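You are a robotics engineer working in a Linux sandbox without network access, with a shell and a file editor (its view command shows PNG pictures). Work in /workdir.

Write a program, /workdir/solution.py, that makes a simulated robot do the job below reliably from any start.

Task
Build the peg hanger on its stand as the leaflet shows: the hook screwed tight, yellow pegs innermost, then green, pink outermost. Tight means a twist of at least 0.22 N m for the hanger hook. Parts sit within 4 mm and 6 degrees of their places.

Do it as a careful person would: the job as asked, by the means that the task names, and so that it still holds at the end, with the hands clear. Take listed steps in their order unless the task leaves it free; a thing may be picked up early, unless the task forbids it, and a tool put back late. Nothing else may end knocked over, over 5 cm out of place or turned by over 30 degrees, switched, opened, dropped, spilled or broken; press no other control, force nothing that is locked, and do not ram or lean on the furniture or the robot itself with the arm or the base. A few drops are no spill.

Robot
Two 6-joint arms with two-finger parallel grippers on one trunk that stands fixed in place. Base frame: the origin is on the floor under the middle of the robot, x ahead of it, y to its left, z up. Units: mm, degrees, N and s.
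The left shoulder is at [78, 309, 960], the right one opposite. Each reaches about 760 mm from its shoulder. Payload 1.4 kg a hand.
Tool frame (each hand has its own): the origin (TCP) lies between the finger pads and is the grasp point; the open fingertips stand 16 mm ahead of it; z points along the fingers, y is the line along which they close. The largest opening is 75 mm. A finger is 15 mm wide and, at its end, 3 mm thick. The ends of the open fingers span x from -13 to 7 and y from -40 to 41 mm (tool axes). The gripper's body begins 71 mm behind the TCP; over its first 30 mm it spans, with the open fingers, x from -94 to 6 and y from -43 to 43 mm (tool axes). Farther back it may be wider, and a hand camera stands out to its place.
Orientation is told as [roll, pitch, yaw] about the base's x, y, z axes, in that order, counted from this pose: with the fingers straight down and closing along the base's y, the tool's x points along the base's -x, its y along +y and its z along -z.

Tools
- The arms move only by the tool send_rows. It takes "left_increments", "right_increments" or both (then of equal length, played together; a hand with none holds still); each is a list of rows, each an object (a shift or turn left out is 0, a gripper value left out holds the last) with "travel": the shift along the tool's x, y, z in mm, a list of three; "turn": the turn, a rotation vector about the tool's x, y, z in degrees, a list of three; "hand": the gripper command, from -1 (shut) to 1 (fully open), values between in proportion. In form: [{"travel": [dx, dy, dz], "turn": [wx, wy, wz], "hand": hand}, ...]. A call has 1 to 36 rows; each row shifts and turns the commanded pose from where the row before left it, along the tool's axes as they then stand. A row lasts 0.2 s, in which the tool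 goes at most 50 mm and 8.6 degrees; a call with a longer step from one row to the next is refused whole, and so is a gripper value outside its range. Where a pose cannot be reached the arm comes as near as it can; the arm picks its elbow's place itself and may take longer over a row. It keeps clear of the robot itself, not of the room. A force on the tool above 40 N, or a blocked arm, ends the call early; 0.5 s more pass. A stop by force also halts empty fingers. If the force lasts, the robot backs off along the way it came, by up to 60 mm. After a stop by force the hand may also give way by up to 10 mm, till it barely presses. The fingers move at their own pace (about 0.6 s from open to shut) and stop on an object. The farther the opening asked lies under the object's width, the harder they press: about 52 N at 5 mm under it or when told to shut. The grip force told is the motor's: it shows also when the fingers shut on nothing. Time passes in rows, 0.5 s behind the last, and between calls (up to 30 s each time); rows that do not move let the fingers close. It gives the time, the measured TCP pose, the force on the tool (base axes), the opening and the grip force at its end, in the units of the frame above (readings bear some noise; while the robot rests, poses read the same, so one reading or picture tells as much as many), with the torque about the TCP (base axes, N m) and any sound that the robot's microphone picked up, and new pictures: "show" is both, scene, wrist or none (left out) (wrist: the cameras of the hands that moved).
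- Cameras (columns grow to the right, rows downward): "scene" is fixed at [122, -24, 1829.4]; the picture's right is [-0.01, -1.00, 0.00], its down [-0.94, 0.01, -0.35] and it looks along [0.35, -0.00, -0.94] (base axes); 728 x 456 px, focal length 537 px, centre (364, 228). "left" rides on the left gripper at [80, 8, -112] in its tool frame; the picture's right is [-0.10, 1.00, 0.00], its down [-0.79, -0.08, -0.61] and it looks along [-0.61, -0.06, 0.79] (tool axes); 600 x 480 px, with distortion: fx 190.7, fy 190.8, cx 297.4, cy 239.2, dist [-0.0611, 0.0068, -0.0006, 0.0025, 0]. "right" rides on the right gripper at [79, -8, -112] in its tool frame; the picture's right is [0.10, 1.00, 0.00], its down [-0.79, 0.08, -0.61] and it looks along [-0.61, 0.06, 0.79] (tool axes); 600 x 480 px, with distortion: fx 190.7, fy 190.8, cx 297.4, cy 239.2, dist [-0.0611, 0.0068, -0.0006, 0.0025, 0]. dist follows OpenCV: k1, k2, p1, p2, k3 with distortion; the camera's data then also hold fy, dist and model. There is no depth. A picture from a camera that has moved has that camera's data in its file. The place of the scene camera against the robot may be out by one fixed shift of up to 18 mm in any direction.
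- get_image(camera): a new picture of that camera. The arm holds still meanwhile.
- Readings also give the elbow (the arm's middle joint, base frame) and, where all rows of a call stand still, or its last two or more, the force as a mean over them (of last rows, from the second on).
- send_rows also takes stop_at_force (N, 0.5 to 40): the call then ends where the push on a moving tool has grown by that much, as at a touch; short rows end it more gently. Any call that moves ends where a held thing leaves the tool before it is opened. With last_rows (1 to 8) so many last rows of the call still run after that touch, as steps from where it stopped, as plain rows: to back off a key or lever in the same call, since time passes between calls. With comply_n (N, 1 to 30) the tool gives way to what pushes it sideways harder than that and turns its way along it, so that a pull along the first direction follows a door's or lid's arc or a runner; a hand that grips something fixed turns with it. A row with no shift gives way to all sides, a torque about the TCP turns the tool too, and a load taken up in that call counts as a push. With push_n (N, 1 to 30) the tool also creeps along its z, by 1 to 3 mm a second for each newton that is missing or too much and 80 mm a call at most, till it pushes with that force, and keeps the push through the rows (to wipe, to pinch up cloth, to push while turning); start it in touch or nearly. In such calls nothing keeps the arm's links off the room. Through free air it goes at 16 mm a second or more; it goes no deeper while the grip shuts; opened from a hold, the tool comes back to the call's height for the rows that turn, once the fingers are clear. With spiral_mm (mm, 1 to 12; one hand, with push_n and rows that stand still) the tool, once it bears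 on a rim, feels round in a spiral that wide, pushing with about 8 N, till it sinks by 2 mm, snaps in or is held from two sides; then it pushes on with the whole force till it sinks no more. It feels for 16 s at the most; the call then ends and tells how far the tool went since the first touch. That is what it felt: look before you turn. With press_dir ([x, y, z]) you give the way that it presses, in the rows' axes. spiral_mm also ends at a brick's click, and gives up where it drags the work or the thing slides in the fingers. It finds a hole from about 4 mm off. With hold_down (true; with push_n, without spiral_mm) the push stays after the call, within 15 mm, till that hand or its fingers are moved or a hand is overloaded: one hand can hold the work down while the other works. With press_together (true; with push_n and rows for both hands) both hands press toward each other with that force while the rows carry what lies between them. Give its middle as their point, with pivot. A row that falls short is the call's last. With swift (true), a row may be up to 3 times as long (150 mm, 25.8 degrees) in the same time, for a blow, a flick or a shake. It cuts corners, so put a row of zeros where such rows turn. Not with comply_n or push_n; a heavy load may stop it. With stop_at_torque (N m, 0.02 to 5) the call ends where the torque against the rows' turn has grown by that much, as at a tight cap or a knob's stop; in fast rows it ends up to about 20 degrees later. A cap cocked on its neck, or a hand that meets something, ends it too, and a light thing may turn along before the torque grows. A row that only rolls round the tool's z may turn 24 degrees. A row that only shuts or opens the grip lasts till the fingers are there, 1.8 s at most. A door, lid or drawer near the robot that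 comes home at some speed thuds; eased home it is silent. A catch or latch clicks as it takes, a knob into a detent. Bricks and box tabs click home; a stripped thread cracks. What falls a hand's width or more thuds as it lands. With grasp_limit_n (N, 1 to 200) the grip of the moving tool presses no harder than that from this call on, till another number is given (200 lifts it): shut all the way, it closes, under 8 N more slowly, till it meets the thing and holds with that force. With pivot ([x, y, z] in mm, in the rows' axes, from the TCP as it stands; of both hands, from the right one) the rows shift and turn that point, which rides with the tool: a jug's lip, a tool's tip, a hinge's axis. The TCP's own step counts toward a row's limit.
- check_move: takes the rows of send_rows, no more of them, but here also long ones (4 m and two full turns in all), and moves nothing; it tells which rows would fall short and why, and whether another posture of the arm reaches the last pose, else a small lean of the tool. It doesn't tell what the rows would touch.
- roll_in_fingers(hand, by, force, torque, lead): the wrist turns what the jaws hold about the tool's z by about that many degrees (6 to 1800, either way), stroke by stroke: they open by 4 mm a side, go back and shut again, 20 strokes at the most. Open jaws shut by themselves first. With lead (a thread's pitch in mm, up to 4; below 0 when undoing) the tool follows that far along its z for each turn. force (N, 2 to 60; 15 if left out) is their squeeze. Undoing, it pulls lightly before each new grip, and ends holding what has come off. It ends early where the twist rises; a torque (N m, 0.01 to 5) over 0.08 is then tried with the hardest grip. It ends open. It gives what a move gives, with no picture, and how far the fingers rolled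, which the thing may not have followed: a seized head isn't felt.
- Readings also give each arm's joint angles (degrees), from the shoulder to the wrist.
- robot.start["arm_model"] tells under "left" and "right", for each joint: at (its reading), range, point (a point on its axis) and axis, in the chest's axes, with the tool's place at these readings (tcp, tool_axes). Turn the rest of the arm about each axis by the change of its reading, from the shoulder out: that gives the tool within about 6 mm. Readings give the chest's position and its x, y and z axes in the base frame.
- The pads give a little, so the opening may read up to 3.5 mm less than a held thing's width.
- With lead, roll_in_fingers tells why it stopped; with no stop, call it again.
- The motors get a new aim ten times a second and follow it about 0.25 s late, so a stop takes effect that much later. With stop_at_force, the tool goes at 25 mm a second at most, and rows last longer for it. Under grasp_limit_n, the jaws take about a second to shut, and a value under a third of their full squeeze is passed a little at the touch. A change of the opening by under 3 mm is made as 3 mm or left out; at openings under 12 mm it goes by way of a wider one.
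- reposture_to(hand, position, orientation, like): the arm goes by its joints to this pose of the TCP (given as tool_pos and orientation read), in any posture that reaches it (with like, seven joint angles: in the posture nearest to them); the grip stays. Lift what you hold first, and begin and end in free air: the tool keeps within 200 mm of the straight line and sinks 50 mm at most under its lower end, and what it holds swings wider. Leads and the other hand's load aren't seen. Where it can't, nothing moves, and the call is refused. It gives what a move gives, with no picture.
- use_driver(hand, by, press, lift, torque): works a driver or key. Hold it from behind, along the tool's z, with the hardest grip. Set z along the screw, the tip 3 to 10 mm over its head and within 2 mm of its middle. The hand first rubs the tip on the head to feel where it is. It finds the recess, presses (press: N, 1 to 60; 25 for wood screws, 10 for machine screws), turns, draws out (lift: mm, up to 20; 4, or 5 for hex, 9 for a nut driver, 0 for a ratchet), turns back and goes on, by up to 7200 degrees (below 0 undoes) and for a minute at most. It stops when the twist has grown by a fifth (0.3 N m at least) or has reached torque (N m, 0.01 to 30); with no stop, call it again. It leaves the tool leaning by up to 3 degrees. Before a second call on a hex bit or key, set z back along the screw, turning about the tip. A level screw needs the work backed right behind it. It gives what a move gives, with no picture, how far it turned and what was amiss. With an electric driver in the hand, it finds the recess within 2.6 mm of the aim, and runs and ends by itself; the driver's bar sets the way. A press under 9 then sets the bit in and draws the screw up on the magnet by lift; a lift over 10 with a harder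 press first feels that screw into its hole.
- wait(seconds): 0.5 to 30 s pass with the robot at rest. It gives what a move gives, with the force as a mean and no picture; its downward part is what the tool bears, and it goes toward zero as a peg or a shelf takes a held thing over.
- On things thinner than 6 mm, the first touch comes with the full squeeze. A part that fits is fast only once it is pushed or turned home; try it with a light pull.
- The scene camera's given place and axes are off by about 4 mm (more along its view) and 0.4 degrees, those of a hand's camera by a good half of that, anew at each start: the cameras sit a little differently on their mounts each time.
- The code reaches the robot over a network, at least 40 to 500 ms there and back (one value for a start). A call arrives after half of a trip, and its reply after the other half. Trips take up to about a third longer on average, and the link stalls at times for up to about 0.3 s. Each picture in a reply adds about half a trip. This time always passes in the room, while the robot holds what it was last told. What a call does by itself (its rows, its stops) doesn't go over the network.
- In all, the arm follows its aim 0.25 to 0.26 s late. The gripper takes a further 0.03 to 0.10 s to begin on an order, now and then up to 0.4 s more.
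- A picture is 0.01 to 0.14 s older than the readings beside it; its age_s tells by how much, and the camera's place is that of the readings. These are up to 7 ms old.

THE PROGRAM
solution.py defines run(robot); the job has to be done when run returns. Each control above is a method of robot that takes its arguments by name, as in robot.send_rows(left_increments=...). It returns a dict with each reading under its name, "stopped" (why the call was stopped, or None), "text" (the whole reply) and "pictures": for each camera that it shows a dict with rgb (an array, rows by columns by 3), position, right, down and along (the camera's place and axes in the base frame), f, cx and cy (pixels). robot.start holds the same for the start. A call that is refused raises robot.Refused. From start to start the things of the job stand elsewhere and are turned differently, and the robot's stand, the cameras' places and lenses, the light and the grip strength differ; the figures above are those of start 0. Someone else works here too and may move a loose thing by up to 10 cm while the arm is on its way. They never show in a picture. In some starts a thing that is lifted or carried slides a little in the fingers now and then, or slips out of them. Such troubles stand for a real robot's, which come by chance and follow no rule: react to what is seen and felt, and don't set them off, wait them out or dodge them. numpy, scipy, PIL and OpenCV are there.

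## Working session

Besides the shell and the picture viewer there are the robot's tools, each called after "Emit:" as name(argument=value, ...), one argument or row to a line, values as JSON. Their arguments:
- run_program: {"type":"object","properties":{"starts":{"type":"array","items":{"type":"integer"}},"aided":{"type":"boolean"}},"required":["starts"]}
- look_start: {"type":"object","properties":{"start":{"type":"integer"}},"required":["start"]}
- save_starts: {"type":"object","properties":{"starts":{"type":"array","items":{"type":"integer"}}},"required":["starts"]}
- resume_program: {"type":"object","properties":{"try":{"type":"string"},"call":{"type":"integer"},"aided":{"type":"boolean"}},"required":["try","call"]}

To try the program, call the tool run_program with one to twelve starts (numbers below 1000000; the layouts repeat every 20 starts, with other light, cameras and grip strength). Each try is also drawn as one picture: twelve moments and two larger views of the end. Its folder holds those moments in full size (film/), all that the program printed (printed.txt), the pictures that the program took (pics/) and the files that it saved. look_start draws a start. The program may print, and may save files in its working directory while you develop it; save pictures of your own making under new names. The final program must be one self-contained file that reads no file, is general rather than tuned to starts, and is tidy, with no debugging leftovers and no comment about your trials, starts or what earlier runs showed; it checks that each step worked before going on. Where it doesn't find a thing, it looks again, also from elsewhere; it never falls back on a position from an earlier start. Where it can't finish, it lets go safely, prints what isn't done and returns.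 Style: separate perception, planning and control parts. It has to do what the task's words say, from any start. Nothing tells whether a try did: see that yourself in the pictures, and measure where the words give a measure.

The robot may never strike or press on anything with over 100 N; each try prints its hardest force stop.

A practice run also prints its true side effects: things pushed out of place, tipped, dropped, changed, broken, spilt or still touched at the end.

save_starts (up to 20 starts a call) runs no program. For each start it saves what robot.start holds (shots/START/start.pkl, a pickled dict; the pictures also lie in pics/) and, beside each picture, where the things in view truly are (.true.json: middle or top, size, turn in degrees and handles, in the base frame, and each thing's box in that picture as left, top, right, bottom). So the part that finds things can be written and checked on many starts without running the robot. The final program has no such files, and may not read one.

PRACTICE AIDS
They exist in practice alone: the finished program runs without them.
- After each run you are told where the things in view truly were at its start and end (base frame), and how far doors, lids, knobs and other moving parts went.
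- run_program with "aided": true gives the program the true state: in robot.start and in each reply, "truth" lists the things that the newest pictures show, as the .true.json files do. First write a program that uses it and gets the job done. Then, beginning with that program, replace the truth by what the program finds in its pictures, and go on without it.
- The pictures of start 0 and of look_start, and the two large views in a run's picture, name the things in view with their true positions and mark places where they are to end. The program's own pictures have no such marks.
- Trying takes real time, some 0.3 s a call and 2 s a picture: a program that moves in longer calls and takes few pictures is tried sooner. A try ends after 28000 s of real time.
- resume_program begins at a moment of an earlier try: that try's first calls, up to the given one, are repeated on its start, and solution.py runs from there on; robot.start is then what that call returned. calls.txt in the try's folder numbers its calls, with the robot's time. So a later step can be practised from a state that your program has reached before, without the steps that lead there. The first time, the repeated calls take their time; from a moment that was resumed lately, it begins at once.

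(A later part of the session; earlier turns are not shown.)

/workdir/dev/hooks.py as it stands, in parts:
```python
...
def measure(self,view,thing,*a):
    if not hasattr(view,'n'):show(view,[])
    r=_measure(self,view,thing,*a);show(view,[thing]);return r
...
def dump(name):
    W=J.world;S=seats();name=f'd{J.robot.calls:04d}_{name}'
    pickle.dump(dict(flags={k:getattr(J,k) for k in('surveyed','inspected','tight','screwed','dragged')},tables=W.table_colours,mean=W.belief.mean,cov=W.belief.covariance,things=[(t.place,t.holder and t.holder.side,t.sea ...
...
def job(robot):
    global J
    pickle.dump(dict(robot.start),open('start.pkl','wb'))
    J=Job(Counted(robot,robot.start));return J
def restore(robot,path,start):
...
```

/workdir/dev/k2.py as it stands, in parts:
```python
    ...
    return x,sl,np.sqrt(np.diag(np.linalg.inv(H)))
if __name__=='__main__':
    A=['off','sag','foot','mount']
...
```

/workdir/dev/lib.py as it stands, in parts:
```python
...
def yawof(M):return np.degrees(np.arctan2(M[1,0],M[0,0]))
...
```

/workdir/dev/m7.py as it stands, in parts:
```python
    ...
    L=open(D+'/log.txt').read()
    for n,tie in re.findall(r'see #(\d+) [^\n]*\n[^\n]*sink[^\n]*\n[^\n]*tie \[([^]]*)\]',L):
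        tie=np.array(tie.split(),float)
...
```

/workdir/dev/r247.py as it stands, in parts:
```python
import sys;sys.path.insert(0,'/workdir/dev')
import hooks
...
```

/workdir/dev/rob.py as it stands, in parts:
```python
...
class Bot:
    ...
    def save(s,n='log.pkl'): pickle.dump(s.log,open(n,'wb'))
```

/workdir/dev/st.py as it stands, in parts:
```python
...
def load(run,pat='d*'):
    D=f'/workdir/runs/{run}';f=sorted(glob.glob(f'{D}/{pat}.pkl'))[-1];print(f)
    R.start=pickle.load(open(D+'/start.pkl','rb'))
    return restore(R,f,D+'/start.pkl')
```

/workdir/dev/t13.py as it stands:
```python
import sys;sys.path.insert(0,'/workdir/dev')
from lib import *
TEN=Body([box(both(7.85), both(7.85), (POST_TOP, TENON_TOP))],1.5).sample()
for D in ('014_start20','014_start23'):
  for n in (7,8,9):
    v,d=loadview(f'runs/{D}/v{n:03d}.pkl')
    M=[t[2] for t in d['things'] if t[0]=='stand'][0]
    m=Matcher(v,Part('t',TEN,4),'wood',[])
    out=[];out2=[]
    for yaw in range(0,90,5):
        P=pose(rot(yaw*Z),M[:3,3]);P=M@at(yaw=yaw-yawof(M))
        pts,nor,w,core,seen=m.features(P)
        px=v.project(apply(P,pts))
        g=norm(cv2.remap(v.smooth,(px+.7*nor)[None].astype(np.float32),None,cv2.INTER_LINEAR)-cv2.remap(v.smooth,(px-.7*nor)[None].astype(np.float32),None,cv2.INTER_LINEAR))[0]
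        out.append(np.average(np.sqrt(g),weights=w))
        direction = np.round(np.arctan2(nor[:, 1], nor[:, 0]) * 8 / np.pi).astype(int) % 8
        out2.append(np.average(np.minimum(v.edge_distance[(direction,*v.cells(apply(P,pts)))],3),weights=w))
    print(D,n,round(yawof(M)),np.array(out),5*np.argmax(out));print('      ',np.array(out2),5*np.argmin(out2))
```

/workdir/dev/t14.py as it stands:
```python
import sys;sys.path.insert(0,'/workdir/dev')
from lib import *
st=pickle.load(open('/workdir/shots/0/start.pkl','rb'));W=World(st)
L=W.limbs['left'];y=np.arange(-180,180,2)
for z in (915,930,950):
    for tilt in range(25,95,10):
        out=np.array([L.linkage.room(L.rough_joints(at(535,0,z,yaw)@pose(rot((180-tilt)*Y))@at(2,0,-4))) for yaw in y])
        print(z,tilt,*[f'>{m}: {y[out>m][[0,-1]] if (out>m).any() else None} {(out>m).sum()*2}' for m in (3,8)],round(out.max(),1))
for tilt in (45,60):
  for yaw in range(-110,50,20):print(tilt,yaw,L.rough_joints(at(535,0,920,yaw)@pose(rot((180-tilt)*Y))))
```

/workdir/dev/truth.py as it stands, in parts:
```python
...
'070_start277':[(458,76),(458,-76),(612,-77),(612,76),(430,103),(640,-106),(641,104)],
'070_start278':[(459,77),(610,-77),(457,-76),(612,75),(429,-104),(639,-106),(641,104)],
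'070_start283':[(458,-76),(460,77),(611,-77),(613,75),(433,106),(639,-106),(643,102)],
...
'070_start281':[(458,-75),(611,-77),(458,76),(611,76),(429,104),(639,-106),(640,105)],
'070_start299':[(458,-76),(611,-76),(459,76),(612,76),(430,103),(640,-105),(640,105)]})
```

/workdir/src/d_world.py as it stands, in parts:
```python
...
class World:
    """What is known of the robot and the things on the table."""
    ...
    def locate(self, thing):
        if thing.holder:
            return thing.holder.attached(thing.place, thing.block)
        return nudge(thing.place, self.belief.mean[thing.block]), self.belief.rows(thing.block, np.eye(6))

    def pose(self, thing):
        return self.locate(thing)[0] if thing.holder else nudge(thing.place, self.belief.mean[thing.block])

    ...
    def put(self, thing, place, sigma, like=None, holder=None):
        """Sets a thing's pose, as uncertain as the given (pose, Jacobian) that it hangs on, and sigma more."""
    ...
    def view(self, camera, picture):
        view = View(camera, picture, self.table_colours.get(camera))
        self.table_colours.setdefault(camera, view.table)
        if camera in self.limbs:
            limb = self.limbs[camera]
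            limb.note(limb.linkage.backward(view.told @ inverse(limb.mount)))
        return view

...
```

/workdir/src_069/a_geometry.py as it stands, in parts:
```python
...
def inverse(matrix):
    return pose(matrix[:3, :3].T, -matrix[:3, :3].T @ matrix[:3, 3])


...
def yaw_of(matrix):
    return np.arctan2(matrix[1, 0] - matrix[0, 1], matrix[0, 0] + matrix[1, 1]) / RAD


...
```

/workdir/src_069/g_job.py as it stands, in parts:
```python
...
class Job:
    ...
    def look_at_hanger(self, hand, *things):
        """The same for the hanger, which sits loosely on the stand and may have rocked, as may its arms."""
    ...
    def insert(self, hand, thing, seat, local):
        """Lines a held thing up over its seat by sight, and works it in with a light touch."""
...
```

View /workdir/v/a.png

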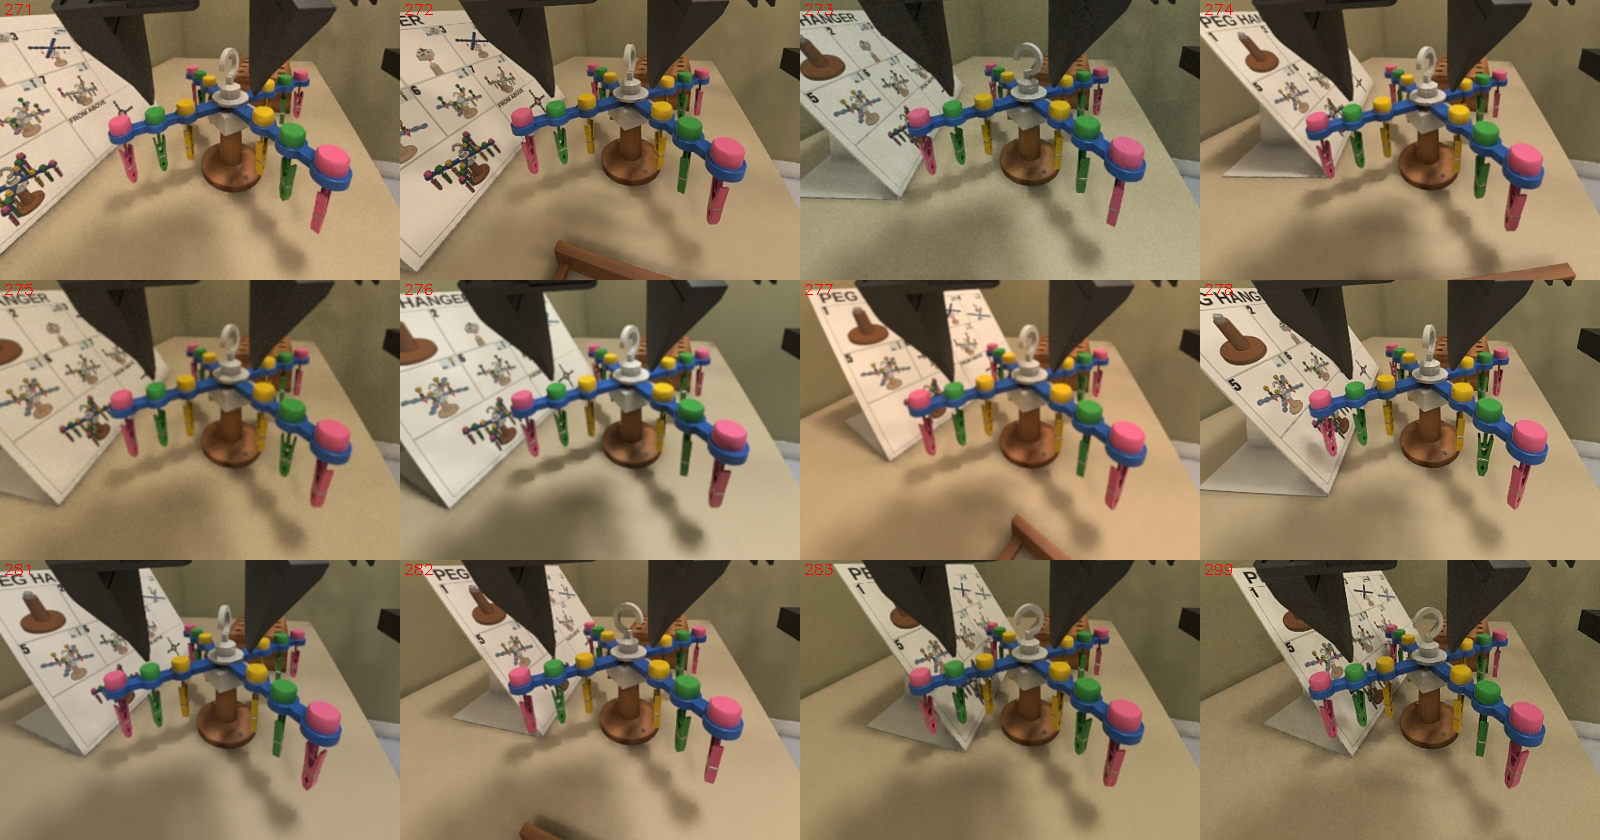

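```bash
cd /workdir; nproc; sed -n '/screw_the_hook_tight_1/,/hang_the_yellow_pegs_1/p' runs/063_start238/log.txt | grep -v "  miss" | cut -c1-190 | head -40; ls runs/0[56]*/d0*screw_the_hook_tight_1.pkl | wc -l
cat > /tmp/t16.py <<'E'
import sys,os;sys.path.insert(0,'/workdir/dev')
os.environ['OMP_NUM_THREADS']=os.environ['OPENBLAS_NUM_THREADS']='1'
os.chdir('/tmp')
import hooks
from hooks import *
import glob,re,multiprocessing
World.measure=hooks._measure;lib.TRACE=lambda *a:None;lib.LOG=lambda *a:None
def pic(v):
    T=v['told'];return dict(rgb=cv2.imdecode(v['jpg'],1),position=T[:3,3],right=T[:3,0],down=T[:3,1],along=T[:3,2],f=v['focal'][0],fy=v['focal'][1],cx=v['middle'][0]+.5,cy=v['middle'][1]+.5,dist=v['dist'])
def one(a):
    d,mode=a
    try:
        class R:
            Refused=Exception
            start=pickle.load(open(d+'start.pkl','rb'))
        J=restore(R,glob.glob(d+'d0*screw_the_hook_tight_1.pkl')[0],d+'start.pkl');W=J.world;h=J.hands['left']
        L=open(d+'log.txt').read();L=L[L.index('screw_the_hook_tight_1'):L.index('hang_the_yellow_pegs_1')].splitlines()
        out=[];racks=0
        for l in L:
            m=re.match(r'   see #(\d+)',l)
            if m:
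                v=pickle.load(open(d+'v%03d.pkl'%int(m[1]),'rb'))
                if v['camera']!='left':continue
                h.view=lambda:W.view('left',pic(v));h.limb.opening=v['tools']['left'][1]
                P={n:p for n,c,p,*_ in v['things']};hub=W.locate(J.hub)
                W.put(J.hook,hub[0]@inverse(P['hub'])@P['hook'],(.5,.5,.7,.7,.7,3),hub);J.hook.seat=J.stud
                J.look_at_hanger(h,J.hook)
                if mode:racks+=bool(W.measure(J.latest,J.rack))
            elif '] stroke' in l:
                b=W.pose(J.rack)[:3,3]-W.pose(J.stand)[:3,3]
                out.append([yaw_of(W.pose(J.hub))%90-45,np.degrees(np.arctan2(b[1],b[0])-np.arctan2(-300,-25)),(yawof(W.pose(J.rack))+45)%90-45]+[yaw_of(W.pose(x))%90-45 for x in J.arms])
        return d,mode,np.array(out),racks
    except Exception as e:return d,mode,None,repr(e)
if __name__=='__main__':
    ds=[f[:f.rindex('/')+1] for f in sorted(glob.glob('/workdir/runs/0[56]*/d0*screw_the_hook_tight_1.pkl')) if f[14:17]>='058']
    res=multiprocessing.Pool(os.cpu_count()).map(one,[(d,m) for d in ds for m in(0,1)],1)
    pickle.dump(res,open('/tmp/t16.pkl','wb'))
    for d,m,o,r in res:
        print(d[14:],m,r,*([] if o is None else [len(o),'sq-bearing %.2f'%(np.median(o[:,0])+1.9-o[-1,1]),'sd %.2f'%o[:,0].std()]))
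E
timeout 570 python3 /tmp/t16.py
```

```text
2
[761] DUMP d0286_screw_the_hook_tight_1 call 286 real 537 cpu 73
   see #109 | stand 0.80/0.3/71 0.7 X4 | hook 0.77/1.0/176 0.9 X2 | arm 0.81/0.8/113 1.3 X2 | arm 0.85/0.5/245 0.6 X1 | arm 0.95/0.6/262 1.7 X3 | arm 0.79/0.8/139 0.8 X2 | hub 0.84/0.4/71 0.
   see #110 | stand 0.88/0.3/94 0.6 X0 | hook 0.76/1.0/201 0.8 X2 | arm 0.79/0.7/114 1.3 X2 | arm 0.86/0.6/337 1.0 X2 | arm 0.92/0.7/351 0.5 X1 | arm 0.79/0.8/146 0.2 X0 | hub 0.89/0.4/82 0.
[774] hook 94.17 [ 0.12 -0.07 49.46] [ 0.79 -0.37  0.4  -0.43 -0.31 -0.1 ] -137.27
[777] shut 6.70 7.50
[785] stroke 85.05 [-0.04, -0.03, 0.11] [-1.8, 1.1, 0.7]
   see #111 | stand 0.81/0.3/90 0.9 X3 | hook 0.75/1.0/249 0.2 X1 | arm 0.80/0.7/102 0.8 X0 | arm 0.82/0.5/287 0.3 X0 | arm 0.91/0.7/353 0.9 X2 | arm 0.84/0.8/154 0.3 X1 | hub 0.89/0.4/79 0.
[796] hook 179.23 [-0.05  0.02 48.95] [-0.97  0.55 -3.96 -0.14  0.01 -0.01] -136.99
   see #112 | stand 0.84/0.3/93 1.2 X8 | hook 0.74/1.0/244 0.5 X3 | arm 0.82/0.7/102 1.1 X1 | arm 0.88/0.6/304 0.7 X1 | arm 0.95/0.7/378 0.5 X1 | arm 0.80/0.8/155 0.5 X0 | hub 0.91/0.4/78 0.
[803] hook 179.23 [-0.11  0.01 48.87] [ 0.03 -1.06  2.23 -0.54 -0.27 -0.09] -137.07
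[806] shut 43.70 44
[816] stroke 89.18 [-0.09, -0.08, 0.07] [-4.2, 0.7, -0.4]
   see #113 | stand 0.83/0.3/92 0.4 X3 | hook 0.74/1.0/196 0.4 X1 | arm 0.78/0.7/101 0.7 X1 | arm 0.85/0.5/298 0.7 X1 | arm 0.91/0.7/377 0.5 X1 | arm 0.78/0.8/161 0.5 X1 | hub 0.87/0.4/81 0.
[826] hook 268.40 [-0.03 -0.04 48.56] [-0.59  1.01 -1.1  -0.21  0.16 -0.14] -137.24
[829] shut 7.10 7.50
[837] stroke 91.43 [-0.08, -0.06, 0.08] [-4.5, 1.4, 0.4]
   see #114 | stand 0.87/0.3/96 0.9 X1 | hook 0.70/1.0/245 0.7 X2 | arm 0.81/0.7/103 1.6 X1 | arm 0.87/0.6/324 0.5 X0 | arm 0.92/0.7/375 0.5 X1 | arm 0.83/0.8/151 0.8 X1 | hub 0.89/0.4/77 0.
[848] hook 359.83 [-0.07 -0.08 47.92] [ 1.35  0.53  3.2  -0.42 -0.22 -0.06] -136.65
   see #115 | stand 0.83/0.3/93 0.9 X11 | hook 0.71/1.0/244 0.2 X1 | arm 0.81/0.7/105 0.6 X1 | arm 0.87/0.6/312 0.8 X1 | arm 0.93/0.7/368 0.4 X0 | arm 0.81/0.8/149 0.3 X0 | hub 0.89/0.4/77 0
[852] hook 359.83 [-0.09 -0.1  47.88] [ 1.19 -0.14  0.46 -0.37 -0.13 -0.12] -136.58
[854] shut 43.90 44
[862] stroke 89.54 [-0.1, 0.03, 0.07] [-1.2, -0.3, 0.8]
   see #116 | stand 0.88/0.3/97 0.4 X2 | hook 0.74/1.0/197 0.3 X0 | arm 0.82/0.7/102 0.7 X1 | arm 0.86/0.6/311 0.3 X1 | arm 0.90/0.7/371 0.4 X1 | arm 0.85/0.8/153 0.2 X0 | hub 0.86/0.4/80 0.
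[872] hook 449.37 [-0.05 -0.03 47.4 ] [ 0.28  0.35  1.03 -0.49 -0.08 -0.13] -136.79
[875] shut 6.90 7.50
[883] stroke 91.46 [-0.05, -0.08, 0.09] [-6.3, 1.1, 1.3]
   see #117 | stand 0.80/0.3/92 0.7 X1 | hook 0.74/1.0/248 0.6 X1 | arm 0.83/0.7/102 0.8 X1 | arm 0.83/0.6/307 0.4 X1 | arm 0.90/0.7/358 0.8 X3 | arm 0.81/0.8/149 0.5 X0 | hub 0.94/0.4/76 0.
[894] hook 540.83 [-0.07 -0.07 46.88] [-0.36  1.98 -1.52 -0.12  0.21  0.06] -136.61
   see #118 | stand 0.87/0.4/101 0.6 X1 | hook 0.75/1.0/244 0.2 X1 | arm 0.78/0.7/106 0.5 X0 | arm 0.89/0.6/334 0.7 X1 | arm 0.91/0.7/368 0.6 X1 | arm 0.82/0.8/146 0.5 X1 | hub 0.86/0.4/79 0
[901] hook 540.83 [-0.09 -0.08 46.9 ] [ 0.26  0.47  6.83 -0.51 -0.27 -0.02] -136.65
   see #119 | stand 0.83/0.3/90 0.7 X1 | hook 0.76/1.0/243 0.1 X0 | arm 0.82/0.7/106 0.5 X0 | arm 0.84/0.6/307 0.3 X0 | arm 0.92/0.7/351 0.6 X1 | arm 0.82/0.8/147 0.4 X0 | hub 0.90/0.4/75 0.
[908] hook 540.83 [-0.07 -0.06 46.92] [ 0.81  2.12 -3.3   0.04  0.23  0.22] -136.58
[914] shut 43.70 44
[923] stroke 89.50 [-0.09, -0.06, 0.02] [3.0, -1.9, 0.2]
   see #120 | stand 0.88/0.3/98 0.6 X4 | hook 0.77/1.0/191 0.5 X0 | arm 0.84/0.7/106 0.2 X0 | arm 0.81/0.6/312 0.5 X0 | arm 0.91/0.7/373 0.4 X0 | arm 0.83/0.8/148 0.3 X0 | hub 0.88/0.4/81 0.
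[933] hook 630.33 [ 0.06 -0.01 46.56] [-0.72  0.11  1.48 -0.32  0.15  0.01] -136.46
[936] shut 7.10 7.50
[945] stroke 90.58 [-0.08, -0.05, 0.04] [-7.1, 1.1, -0.3]
   see #121 | stand 0.84/0.4/98 1.3 X1 | hook 0.70/1.0/244 0.5 X2 | arm 0.81/0.7/106 0.5 X1 | arm 0.86/0.6/324 0.3 X0 | arm 0.92/0.7/369 0.4 X0 | arm 0.85/0.8/142 0.6 X0 | hub 0.87/0.4/76 0.
[956] hook 720.92 [-0.02 -0.12 45.95] [ 0.98 -1.91  1.98 -0.48  0.01 -0.19] -136.33
58
```

```bash
cd /workdir; pkill -f t16.py; python3 - <<'E'
s=open('/tmp/t16.py').read()
i=s.index("if __name__")
s=s[:i]+'''if __name__=='__main__':
    import time;cv2.setNumThreads(0)
    ds=[f[:f.rindex('/')+1] for f in sorted(glob.glob('/workdir/runs/0[56]*/d0*screw_the_hook_tight_1.pkl'),reverse=True) if f[14:17]>='058'][int(sys.argv[1])::2]
    for d in ds:
        for m in(0,1):
            t=time.time();d,m,o,r=res=one((d,m));pickle.dump(res,open(f'/tmp/t16/{d[14:-1]}_{m}.pkl','wb'))
            print(d[14:],m,r,*([] if o is None else [len(o),'sq-bearing %.2f'%(np.median(o[:,0])+1.9-o[-1,1]),'sd %.2f'%o[:,0].std()]),round(time.time()-t),flush=True)
'''
open('/tmp/t16.py','w').write(s)
E
mkdir -p /tmp/t16; (python3 /tmp/t16.py 0 >/tmp/t16a.txt 2>&1 &) ; (python3 /tmp/t16.py 1 >/tmp/t16b.txt 2>&1 &); sleep 150; cat /tmp/t16a.txt /tmp/t16b.txt
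```

```text
063_start702354/ 0 0 24 sq-bearing 0.39 sd 0.38 20
063_start702354/ 1 44 24 sq-bearing 0.17 sd 0.37 23
063_start247/ 0 0 24 sq-bearing 0.12 sd 0.33 18
063_start247/ 1 38 24 sq-bearing -0.11 sd 0.31 20
063_start237/ 0 0 24 sq-bearing 0.01 sd 0.33 15
063_start237/ 1 35 24 sq-bearing -0.21 sd 0.29 17
063_start235/ 0 0 24 sq-bearing -0.18 sd 0.53 19
063_start48213/ 0 0 24 sq-bearing 0.01 sd 0.33 18
063_start48213/ 1 40 24 sq-bearing -0.25 sd 0.34 21
063_start238/ 0 0 24 sq-bearing 0.64 sd 0.46 21
063_start238/ 1 44 24 sq-bearing 0.42 sd 0.46 22
063_start236/ 0 0 24 sq-bearing -0.22 sd 0.23 16
063_start236/ 1 38 24 sq-bearing -0.25 sd 0.22 18
063_start234/ 0 0 24 sq-bearing -0.09 sd 0.33 18
```

```bash
sleep 420; cat > /tmp/t17.py <<'E'
import glob,pickle,numpy as np
np.set_printoptions(suppress=True,linewidth=220,precision=1)
R={}
for f in sorted(glob.glob('/tmp/t16/*.pkl')):
    d,m,o,r=pickle.load(open(f,'rb'))
    if o is not None:R.setdefault(d[14:-1],{})[m]=o
R={k:v for k,v in R.items() if len(v)==2}
for k,v in R.items():o=v[1];print('%-16s'%k,o[:,0]-o[:,1],'arms',o[-1,3:]-o[-1,1])
for m in(0,1):
    for name,f in dict(median=np.median,q35=lambda x:np.percentile(x,35),q20=lambda x:np.percentile(x,20),first=lambda x:np.median(x[:12]),last=lambda x:np.median(x[-10:]),last4=lambda x:np.median(x[-4:])).items():
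        e=np.array([f(v[m][:,0])-v[m][-1,1] for v in R.values()]);e2=np.array([f(v[m][:,0])-v[m][-1,2] for v in R.values()]);print(m,name,len(e),'%.2f %.2f | %.2f %.2f'%(e.mean(),e.std(),e2.mean(),e2.std()))
E
python3 /tmp/t17.py
```

```text
058_start202     [-1.9 -2.1 -2.  -2.3 -2.1 -2.  -2.  -2.6 -1.9 -2.3 -1.8 -2.3 -1.9 -2.3 -1.9 -2.5 -1.9 -2.2 -1.7 -1.9 -1.4 -2.1 -1.8 -2.3] arms [-2.3 -3.1 -2.4 -1.3]
058_start204     [-2.3 -2.2 -2.4 -2.4 -2.4 -2.3 -2.8 -2.3 -2.  -2.2 -2.5 -2.2 -1.9 -2.  -2.5 -2.  -2.4 -2.3 -2.3 -2.1 -1.2 -1.8 -2.  -1.7] arms [-1.3 -1.9 -2.7 -1.7]
058_start205     [-2.6 -2.5 -2.8 -1.9 -2.6 -2.4 -2.1 -2.2 -1.9 -2.1 -2.6 -2.8 -2.1 -2.5 -2.5 -2.6 -2.5 -2.4 -2.5 -2.  -2.4 -2.3 -2.4 -1. ] arms [-1.3 -1.3 -1.7 -0.6]
058_start206     [-2.6 -2.1 -2.6 -2.5 -2.6 -2.2 -2.5 -2.4 -2.5 -2.2 -2.2 -2.3 -2.2 -1.8 -2.5 -2.  -2.4 -1.6 -1.9 -2.1 -2.5 -2.2 -2.7  0.5] arms [-0.4  0.9  0.1 -0.6]
058_start207     [-2.7 -2.6 -2.5 -2.7 -2.9 -2.8 -2.7 -2.5 -2.5 -2.6 -2.8 -2.6 -2.8 -2.3 -2.9 -2.2 -2.7 -2.4 -2.7 -2.3 -2.6 -2.  -2.8 -2.2] arms [-1.9 -1.  -2.2 -2.5]
058_start208     [-2.2 -2.6 -2.5 -2.1 -2.  -2.1 -2.1 -2.1 -2.3 -2.2 -2.2 -2.  -1.7 -2.1 -2.2 -2.5 -2.1 -1.6 -1.7 -1.9 -2.3 -1.8 -1.9 -2.2] arms [-2.3 -2.8 -2.4 -2. ]
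058_start209     [-1.9 -2.  -1.9 -1.8 -1.9 -1.9 -1.4 -1.6 -1.9 -1.8 -2.1 -1.8 -1.7 -1.8 -2.1 -1.7 -2.1 -1.9 -1.5 -1.7 -1.6 -1.6 -2.2 -1.4] arms [-1.5 -0.7 -1.6 -2. ]
058_start210     [-2.7 -1.8 -2.4 -2.  -2.6 -2.1 -2.5 -2.1 -2.5 -1.8 -2.6 -1.9 -2.3 -1.8 -2.6 -1.5 -2.7 -1.6 -2.3 -1.3 -2.6 -1.6 -2.4 -0.5] arms [-0.6 -1.1 -0.6 -0.8]
058_start219     [-2.3 -2.6 -1.9 -2.4 -2.5 -2.5 -2.6 -2.6 -2.8 -2.4 -2.5 -2.1 -2.6 -2.3 -2.6 -2.9 -2.6 -2.5 -2.8 -2.3 -2.4 -2.3 -2.7 -2.4] arms [-2.4 -2.3 -1.7 -2.5]
060_start212     [-2.4 -2.  -1.5 -1.6 -1.9 -2.1 -1.3 -2.1 -2.5 -1.9 -1.7 -2.  -1.7 -1.9 -1.6 -1.8 -1.7 -2.1 -1.4 -1.5 -2.  -2.  -2.1 -0.2] arms [-0.5  0.1 -0.2 -0.8]
060_start216     [-2.8 -2.4 -2.4 -1.8 -1.8 -2.1 -2.2 -2.  -2.  -1.9 -2.1 -2.1 -1.7 -2.1 -1.6 -2.1 -2.2 -2.  -1.9 -1.9 -1.   2.4 -2.2 -1.7] arms [-1.7 -1.4 -1.8 -2. ]
060_start224     [-2.1 -2.4 -2.2 -2.4 -2.4 -0.1 -2.8 -2.6 -2.6 -2.4 -2.5 -2.  -2.5 -2.6 -2.5 -2.3 -2.6 -2.1 -2.5 -2.3 -2.  -2.  -2.2 -2.2] arms [-1.7 -2.6 -2.8 -2.1]
060_start225     [-2.3 -2.1 -2.4 -2.  -2.4 -2.1 -2.1 -2.3 -2.2 -1.9 -2.4 -2.1 -2.2 -1.9 -1.8 -1.7 -2.2 -1.6 -2.  -2.3 -2.5 -2.  -2.3 -1.5] arms [-2.1 -1.4 -1.8 -1.8]
060_start226     [-2.4 -2.1 -2.8 -2.  -2.9 -2.2 -2.5 -2.3 -2.7 -2.  -2.5 -1.9 -2.5 -1.9 -2.5 -2.2 -2.1 -2.  -2.  -1.8 -1.8 -1.7 -2.2] arms [-2.2 -2.3 -2.  -2.4]
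060_start227     [-2.4 -2.7 -2.8 -2.6 -2.6 -2.2 -2.6 -2.7 -2.9 -2.6 -3.  -2.3 -2.6 -2.6 -2.  -2.5 -2.8 -2.8 -2.6 -2.2 -2.1 -2.1 -2.7 -1.9] arms [-2.  -1.6 -2.  -2. ]
060_start228     [-2.3 -2.3 -1.1 -2.5 -2.4 -2.4 -2.1 -2.6 -2.5 -2.6 -2.4 -2.6 -2.6 -2.6 -2.2 -2.1 -2.  -2.3 -2.4 -2.6 -2.2 -2.2 -2.3 -2.6] arms [-2.4 -2.2 -2.5 -2.7]
060_start229     [-2.3 -2.7 -2.7 -2.4 -2.5 -2.7 -1.6 -2.4 -2.5 -2.5 -2.2 -2.4 -2.2 -2.5 -2.1 -2.3 -1.3 -2.4 -2.3 -2.2 -2.3 -2.2 -1.8 -2.2] arms [-2.3 -1.1 -2.3 -2.7]
060_start230     [-2.6 -2.3 -1.9 -2.  -2.2 -2.3 -2.6 -2.1 -2.6 -2.3 -2.9 -2.  -2.1 -2.1 -2.5 -1.8 -2.8 -1.9 -1.9 -1.9 -2.3 -2.  -2.6 -1.7] arms [-1.4 -2.  -2.3 -1.7]
060_start231     [-2.3 -2.1 -2.3 -1.8 -2.1 -1.5 -2.1 -1.8 -2.  -1.6 -1.4 -1.8 -1.6 -1.9 -1.8 -1.6 -1.1 -1.5 -1.6 -1.  -1.9 -1.5 -1.8 -1.3] arms [-1.1 -1.5 -1.6 -1.9]
060_start232     [-2.5 -1.7 -2.6 -2.4 -2.4 -2.3 -2.4 -2.  -2.4 -2.  -2.2 -2.  -2.6 -2.2 -2.1 -1.9 -2.2 -1.9 -1.8 -1.7 -2.  -1.8 -2.3] arms [-2.6 -1.9 -2.9 -2.5]
060_start239     [-2.8 -2.9 -2.9 -3.  -2.9 -2.9 -2.7 -3.  -2.5 -2.9 -2.4 -2.8 -2.6 -1.5 -2.7 -2.6 -2.9 -1.8 -2.6 -2.1 -2.5 -2.3 -2.3 -2.1] arms [-1.9 -1.4 -2.  -2. ]
063_start212     [-2.4 -1.8 -2.3 -2.2 -2.1 -2.2 -2.5 -2.3 -2.  -2.  -2.4 -2.2 -2.1 -2.1 -2.3 -2.1 -2.  -2.2 -2.1 -1.9 -1.8 -1.8 -2.2 -1.3] arms [-1.7 -1.2 -2.  -1.9]
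063_start216     [-2.7 -2.  -2.2 -1.8 -2.  -2.1 -2.  -2.1 -1.6 -2.  -1.9 -1.9 -1.6 -1.7 -1.6 -1.8 -1.6 -1.6 -1.4 -1.7 -1.5 -1.3 -1.3 -1.6] arms [-1.3 -1.7 -1.9 -2. ]
063_start230     [-2.6 -2.4 -2.4 -2.4 -2.7 -2.1 -2.8 -2.3 -2.4 -2.  -2.5 -2.4 -2.4 -2.1 -2.2 -2.  -2.7 -2.1 -2.8 -1.9 -2.7 -2.2 -2.6 -2.4] arms [-2.2 -2.5 -2.5 -2.8]
063_start233     [-2.6 -2.3 -1.8 -2.3 -2.  -2.2 -2.1 -2.4 -2.  -2.1 -1.9 -2.1 -2.1 -2.  -1.8 -2.2 -1.8 -2.1 -1.7 -2.1 -1.8 -1.9 -1.6 -1.7] arms [-1.9 -1.7 -1.9 -1.7]
063_start234     [-2.1 -2.3 -1.9 -2.4 -1.8 -1.7 -1.8 -2.1 -2.1 -2.5 -2.3 -2.6 -1.6 -2.4 -2.  -2.5 -1.  -2.2 -2.  -2.  -1.8 -2.2 -1.8 -2. ] arms [-2.3 -2.5 -2.9 -2. ]
063_start235     [-2.6 -2.3 -2.5 -2.2 -2.2 -2.1 -2.3 -2.4 -2.1 -0.  -2.3 -1.8 -1.8 -2.2 -2.3 -2.  -1.8 -2.  -2.4 -2.1 -2.2 -1.  -2.4 -1.8] arms [-1.3 -2.  -1.9 -2.2]
063_start236     [-2.6 -2.6 -2.5 -2.3 -2.4 -2.1 -1.8 -2.1 -2.2 -2.  -2.2 -2.  -2.6 -2.  -2.3 -2.3 -2.5 -2.1 -1.8 -2.  -2.3 -2.1 -2.  -2.1] arms [-2.5 -1.8 -2.9 -2.7]
063_start237     [-2.3 -2.7 -2.5 -2.5 -2.3 -2.  -1.8 -2.5 -2.1 -2.  -2.2 -1.8 -2.4 -2.1 -2.3 -2.  -2.4 -1.8 -2.1 -1.9 -1.5 -1.7 -1.9 -1.7] arms [-1.6 -2.1 -2.2 -1.6]
063_start238     [-2.4 -2.1 -2.3 -1.6 -1.9 -1.7 -1.6 -1.4 -1.6 -0.8 -1.3 -1.5 -1.5 -1.3 -1.3 -1.2 -1.9 -1.1 -1.6 -1.2 -1.3 -1.1 -1.4 -0.2] arms [-0.2  0.7 -1.  -0.5]
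063_start247     [-2.1 -2.1 -2.6 -2.1 -2.5 -1.8 -2.4 -1.8 -2.3 -1.9 -2.  -1.8 -2.3 -1.6 -2.  -1.7 -1.7 -1.6 -2.  -1.3 -2.  -2.2 -2.2 -1.6] arms [-1.  -1.4 -1.3 -1.5]
063_start48213   [-0.9 -2.4 -1.9 -2.5 -2.2 -2.4 -2.  -2.3 -2.4 -2.6 -2.1 -2.6 -2.4 -2.4 -2.4 -2.6 -2.  -2.1 -2.1 -2.  -2.  -2.  -1.9 -2.2] arms [-2.3 -2.4 -2.7 -1.9]
063_start702354  [-2.3 -1.8 -2.2 -1.6 -1.6 -1.4 -2.1 -1.7 -2.6 -1.6 -2.1 -1.8 -2.  -1.6 -2.4 -1.5 -2.  -1.7 -2.  -1.2 -1.9 -1.4 -1.6 -1.1] arms [-1.5 -1.8 -1.5 -0.9]
0 median 33 -2.00 0.31 | -1.95 0.30
0 q35 33 -2.11 0.30 | -2.05 0.29
0 q20 33 -2.23 0.29 | -2.18 0.28
0 first 33 -2.09 0.29 | -2.04 0.28
0 last 33 -1.86 0.34 | -1.80 0.33
0 last4 33 -1.79 0.36 | -1.74 0.35
1 median 33 -2.13 0.26 | -1.99 0.26
1 q35 33 -2.23 0.25 | -2.10 0.25
1 q20 33 -2.35 0.25 | -2.21 0.25
1 first 33 -2.20 0.24 | -2.06 0.24
1 last 33 -2.02 0.29 | -1.88 0.29
1 last4 33 -1.97 0.32 | -1.83 0.32
```

```bash
sleep 200; cat > /tmp/t18.py <<'E'
import glob,pickle,numpy as np
np.set_printoptions(suppress=True,linewidth=220,precision=2)
R={}
for f in sorted(glob.glob('/tmp/t16/*.pkl')):
    d,m,o,r=pickle.load(open(f,'rb'))
    if o is not None and len(o)>20:R.setdefault(d[14:-1],{})[m]=o
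R={k:v for k,v in R.items() if len(v)==2};print(len(R))
for m in(0,1):
    S=np.array([v[m][:22,0]-v[m][-1,1] for v in R.values()]);A=np.array([v[m][:22,3:].mean(1)-v[m][-1,1] for v in R.values()])
    print('hub med ',np.median(S,0));print('hub mad ',1.48*np.median(np.abs(S-np.median(S,0)),0))
    print('arms med',np.median(A,0));print('arms mad',1.48*np.median(np.abs(A-np.median(A,0)),0))
    for n in (4,6,8,12,16,22):
        print(m,n,*['q%d %.2f %.2f |'%(q,np.percentile(S[:,:n],q,axis=1).mean(),np.percentile(S[:,:n],q,axis=1).std()) for q in(50,35,20)],'arms %.2f %.2f'%(np.median(A[:,:n],1).mean(),np.median(A[:,:n],1).std()))
E
python3 /tmp/t18.py; cat /tmp/t16a.txt /tmp/t16b.txt | wc -l; pgrep -f t16.py
```

```text
36
hub med  [-2.23 -2.14 -2.24 -2.13 -2.24 -1.96 -2.04 -2.06 -2.09 -1.85 -2.17 -1.92 -1.97 -1.89 -2.05 -1.94 -1.92 -1.85 -1.86 -1.72 -1.81 -1.72]
hub mad  [0.32 0.32 0.3  0.46 0.41 0.25 0.48 0.37 0.41 0.33 0.32 0.35 0.49 0.34 0.4  0.53 0.54 0.4  0.6  0.45 0.45 0.45]
arms med [-2.28 -2.14 -2.3  -2.19 -2.32 -2.16 -2.25 -2.24 -2.27 -2.01 -2.36 -2.06 -2.07 -2.01 -2.18 -2.06 -2.05 -1.94 -2.03 -1.85 -1.96 -1.85]
arms mad [0.21 0.3  0.31 0.43 0.37 0.27 0.34 0.34 0.36 0.38 0.29 0.33 0.41 0.39 0.38 0.4  0.55 0.43 0.49 0.4  0.46 0.35]
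0 4 q50 -2.18 0.25 | q35 -2.26 0.24 | q20 -2.34 0.22 | arms -2.22 0.22
0 6 q50 -2.15 0.27 | q35 -2.23 0.25 | q20 -2.33 0.24 | arms -2.22 0.23
0 8 q50 -2.13 0.28 | q35 -2.22 0.26 | q20 -2.32 0.24 | arms -2.22 0.24
0 12 q50 -2.10 0.29 | q35 -2.19 0.28 | q20 -2.31 0.25 | arms -2.21 0.26
0 16 q50 -2.07 0.30 | q35 -2.16 0.29 | q20 -2.28 0.27 | arms -2.18 0.27
0 22 q50 -2.01 0.31 | q35 -2.12 0.30 | q20 -2.24 0.28 | arms -2.12 0.28
hub med  [-2.31 -2.19 -2.34 -2.19 -2.35 -2.1  -2.13 -2.24 -2.26 -2.01 -2.24 -2.03 -2.12 -2.06 -2.22 -2.05 -2.09 -2.04 -2.04 -1.95 -2.01 -1.97]
hub mad  [0.28 0.31 0.29 0.37 0.35 0.22 0.51 0.29 0.4  0.34 0.31 0.32 0.51 0.36 0.39 0.44 0.49 0.32 0.46 0.3  0.41 0.33]
arms med [-2.33 -2.23 -2.44 -2.32 -2.45 -2.3  -2.42 -2.4  -2.42 -2.19 -2.43 -2.17 -2.24 -2.16 -2.3  -2.21 -2.21 -2.15 -2.22 -2.05 -2.16 -2.06]
arms mad [0.22 0.24 0.23 0.37 0.32 0.26 0.36 0.29 0.32 0.33 0.28 0.27 0.38 0.27 0.35 0.33 0.52 0.37 0.4  0.29 0.34 0.31]
1 4 q50 -2.24 0.22 | q35 -2.32 0.21 | q20 -2.40 0.20 | arms -2.29 0.19
1 6 q50 -2.22 0.23 | q35 -2.31 0.22 | q20 -2.40 0.22 | arms -2.30 0.19
1 8 q50 -2.22 0.25 | q35 -2.30 0.23 | q20 -2.40 0.22 | arms -2.31 0.21
1 12 q50 -2.20 0.25 | q35 -2.29 0.24 | q20 -2.39 0.22 | arms -2.30 0.21
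1 16 q50 -2.18 0.26 | q35 -2.27 0.25 | q20 -2.38 0.24 | arms -2.29 0.23
1 22 q50 -2.13 0.26 | q35 -2.23 0.25 | q20 -2.35 0.25 | arms -2.24 0.23
72
```

```bash
cd /workdir && cmp solution.py solution_069.py && echo same && wc -l solution.py && ls | head -80 && cat /tmp/t14.py && cat /tmp/t13.py
```

```text
same
2604 solution.py
bak
dev
log.txt
pics
runs
shots
solution.py
solution_042.py
solution_046.py
solution_051.py
solution_058.py
solution_066.py
solution_067.py
solution_069.py
src
src_025
src_026
src_027
src_028
src_029
src_030
src_031
src_032
src_033
src_041
src_042
src_044pre
src_046
src_050
src_054
src_058
src_066
src_067
src_069
src_bak1
start0
v
import glob,sys,cv2,numpy as np
from PIL import Image
def sheet(run,idx,out,cols=6):
    fs=sorted(glob.glob(f'/workdir/runs/{run}/pics/*.png'),key=lambda f:int(f.split('/')[-1].split('_')[0]))[3:];ims=[]
    for i in idx:
        im=np.array(Image.open(fs[i]).convert('RGB'))[::-1,::-1][140:400,150:450].copy();cv2.putText(im,fs[i].split('/')[-1][:-4],(3,14),0,.5,(255,0,0),1);ims.append(im)
    W=np.zeros((260*((len(ims)+cols-1)//cols),300*cols,3),np.uint8)
    for i,m in enumerate(ims):W[i//cols*260:i//cols*260+m.shape[0],i%cols*300:i%cols*300+m.shape[1]]=m
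    Image.fromarray(W).save(out)
sheet('068_start263',list(range(10,32))+list(range(81,95)),'/workdir/v/a.png')
sheet('068_start270',range(56,80),'/workdir/v/b.png')
import glob,json,numpy as np,itertools
for D in sorted(glob.glob('/workdir/runs/070_*')):
    fs=sorted(glob.glob(D+'/pics/*.json'),key=lambda f:int(f.split('/')[-1].split('_')[0]));seq=[]
    for f in fs[3:]:
        n,c=f.split('/')[-1][:-5].split('_')
        if c=='scene':seq.append(('S',n));continue
        d=json.load(open(f));R=np.array([d['right'],d['down'],d['along']]).T
        s=1 if c=='left' else -1
        M=np.array([[-.1*s,1,0],[-.79,-.08*s,-.61],[-.61,-.06*s,.79]]).T
        p=np.array(d['position'])-R@M.T@np.array([80,8*s,-112])
        if np.hypot(p[0]-535,p[1])<150 and p[2]>838:z='H'
        elif abs(p[0]-510)<90 and abs(p[1]+300)<110:z='R'
        elif p[2]>890:z='.'
        else:z='T'
        seq.append((c[0]+z,n))
    print(D[-3:],' '.join(f'{k}{len(list(g))}' for k,g in itertools.groupby(seq,key=lambda x:x[0])))
```

```bash
cd /workdir && cat > /tmp/t19.py <<'E'
import glob,json,numpy as np,itertools
for D in sorted(glob.glob('/workdir/runs/070_*')):
    if D[-3:] not in ('277','278','299','276'): continue
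    fs=sorted(glob.glob(D+'/pics/*.json'),key=lambda f:int(f.split('/')[-1].split('_')[0]));seq=[]
    for i,f in enumerate(fs[3:]):
        n,c=f.split('/')[-1][:-5].split('_')
        if c=='scene':seq.append(('S',i));continue
        d=json.load(open(f));R=np.array([d['right'],d['down'],d['along']]).T
        s=1 if c=='left' else -1
        M=np.array([[-.1*s,1,0],[-.79,-.08*s,-.61],[-.61,-.06*s,.79]]).T
        p=np.array(d['position'])-R@M.T@np.array([80,8*s,-112])
        if np.hypot(p[0]-535,p[1])<150 and p[2]>838:z='H'
        elif abs(p[0]-510)<90 and abs(p[1]+300)<110:z='R'
        elif p[2]>890:z='.'
        else:z='T'
        seq.append((c[0]+z,i))
    out=[]
    for k,g in itertools.groupby(seq,key=lambda x:x[0]):
        g=list(g);out.append(f'{k}{len(g)}@{g[0][1]}')
    print(D[-3:],' '.join(out));print()
E
python3 /tmp/t19.py; ls runs/070_start277; cat runs/070_start277/printed.txt
```

```text
276 S2@0 r.1@2 rR1@3 r.1@4 l.3@5 lH2@8 lT4@10 lH6@14 lT10@20 lH5@30 lT4@35 lH6@39 lT6@45 rT4@51 rH6@55 lT4@61 lH5@65 rH2@70 lH2@72 lT4@74 lH44@78 lR4@122 lH6@126 rR4@132 rH7@136 rR4@143 rH6@147 rR5@153 rH6@158 lR4@164 lH6@168 rR4@174 rH7@178 rR5@185 rH6@190 rR4@196 rH6@200 lR6@206 l.3@212 lH1@215 lT1@216 l.1@217 rR5@218 rH8@223 rR4@231 r.4@235 rT1@239 r.1@240 rR4@241 r.4@245 rH1@249 r.1@250 rH2@251 lH2@253 S1@255 l.1@256 lH3@257 S1@260 lH1@261 S1@262 lH1@263 S1@264 lH1@265 S1@266 lH1@267 S1@268 lH1@269 S1@270 lH1@271 rH2@272 lH2@274 S1@276

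277 S2@0 r.1@2 rR1@3 r.1@4 l.3@5 lH2@8 lT6@10 lH8@16 lT4@24 lH8@28 lT4@36 lH5@40 lT6@45 rT4@51 rH11@55 lT4@66 lH10@70 rH2@80 lH2@82 lT4@84 lH41@88 lR3@129 lH4@132 S1@136 rR5@137 rH6@142 rR4@148 rH6@152 rR4@158 rH6@162 lR4@168 lH7@172 rR4@179 rH7@183 rR4@190 rH6@194 rR4@200 rH6@204 lR4@210 l.3@214 lH4@217 l.1@221 rR4@222 rH7@226 rR4@233 r.6@237 rR4@243 rH5@247 r.1@252 rH2@253 lH2@255 S1@257 r.1@258 rH4@259 S1@263 rH1@264 S1@265 rH1@266 S1@267 rH1@268 S1@269 rH1@270 S1@271 rH1@272 S1@273 r.1@274 rH2@275 lH2@277 S1@279

278 S2@0 r.1@2 rR1@3 r.1@4 l.3@5 lH2@8 lT4@10 lH7@14 lT10@21 lH7@31 lT4@38 lH5@42 lT6@47 rT5@53 rH6@58 lT6@64 rT4@70 rH7@74 lH2@81 lT4@83 lH44@87 lR4@131 lH7@135 rR5@142 rH6@147 rR4@153 rH7@157 rR5@164 rH6@169 lR5@175 lH6@180 rR4@186 rH7@190 rR4@197 rH6@201 rR4@207 rH6@211 lR3@217 l.16@220 lH3@236 l.3@239 lT1@242 l.1@243 rR4@244 rH9@248 rR4@257 r.8@261 rR5@269 rH8@274 lH2@282 S1@284 rH4@285 S1@289 rH1@290 S1@291 rH1@292 S1@293 rH1@294 S1@295 rH1@296 S1@297 rH1@298 S1@299 rH1@300 S1@301 rH1@302 S1@303 rH1@304 S1@305 rH1@306 S1@307 rH3@308 lH2@311 S1@313 l.1@314 lT3@315 S1@318 lT1@319 S1@320 lT1@321 S1@322 l.1@323 rH2@324 lH2@326 S1@328

299 S2@0 r.1@2 rR1@3 r.1@4 l.3@5 lH2@8 lT6@10 lH6@16 lT4@22 lH5@26 lT11@31 lH6@42 lT7@48 rT4@55 rH5@59 lT6@64 rT4@70 rH7@74 lH2@81 lT4@83 lH1@87 lT2@88 rH2@90 lH2@92 rT5@94 rH6@99 lH46@105 lR4@151 lH6@155 rR4@161 rH6@165 rR5@171 rH6@176 rR4@182 rH7@186 lR4@193 lH7@197 rR4@204 rH8@208 rR5@216 rH6@221 rR4@227 rH9@231 lR5@240 l.4@245 lT1@249 l.1@250 rR4@251 r.1@255 rH1@256 r.3@257 rT1@260 r.1@261 rR4@262 rH6@266 rR4@272 r.1@276 rH1@277 r.3@278 rH1@281 r.1@282 rT1@283 r.1@284 rH2@285 lH2@287 S1@289 l.1@290 lT3@291 S1@294 lT1@295 S1@296 lT1@297 S1@298 lT1@299 S1@300 lT1@301 S1@302 lT1@303 S1@304 l.1@305 rH2@306 lH2@308 S1@310

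calls.txt
film
film.png
pics
printed.txt
solution.py
```

```bash
cd /workdir && cat > /tmp/t20.py <<'E'
import glob,sys,cv2,numpy as np
from PIL import Image
def sheet(run,idx,out,cols=5):
    fs=sorted(glob.glob(f'/workdir/runs/{run}/pics/*.png'),key=lambda f:int(f.split('/')[-1].split('_')[0]))[3:];ims=[]
    for i in idx:
        im=np.array(Image.open(fs[i]).convert('RGB'))
        if 'scene' in fs[i]:
            im=cv2.resize(im[40:340,190:540],(350,300))
        else:
            im=im[::-1,::-1][120:420,125:475].copy()
        cv2.putText(im,fs[i].split('/')[-1][:-4],(3,14),0,.5,(255,0,0),1);ims.append(im)
    W=np.zeros((300*((len(ims)+cols-1)//cols),350*cols,3),np.uint8)
    for i,m in enumerate(ims):W[i//cols*300:i//cols*300+m.shape[0],i%cols*350:i%cols*350+m.shape[1]]=m
    Image.fromarray(W).save(out)
sheet('070_start277',range(128,143),'/workdir/v/a277.png')
sheet('070_start278',range(217,242),'/workdir/v/a278.png')
sheet('070_start299',range(83,103),'/workdir/v/a299.png')
E
python3 /tmp/t20.py
```

```text
(no output)
```

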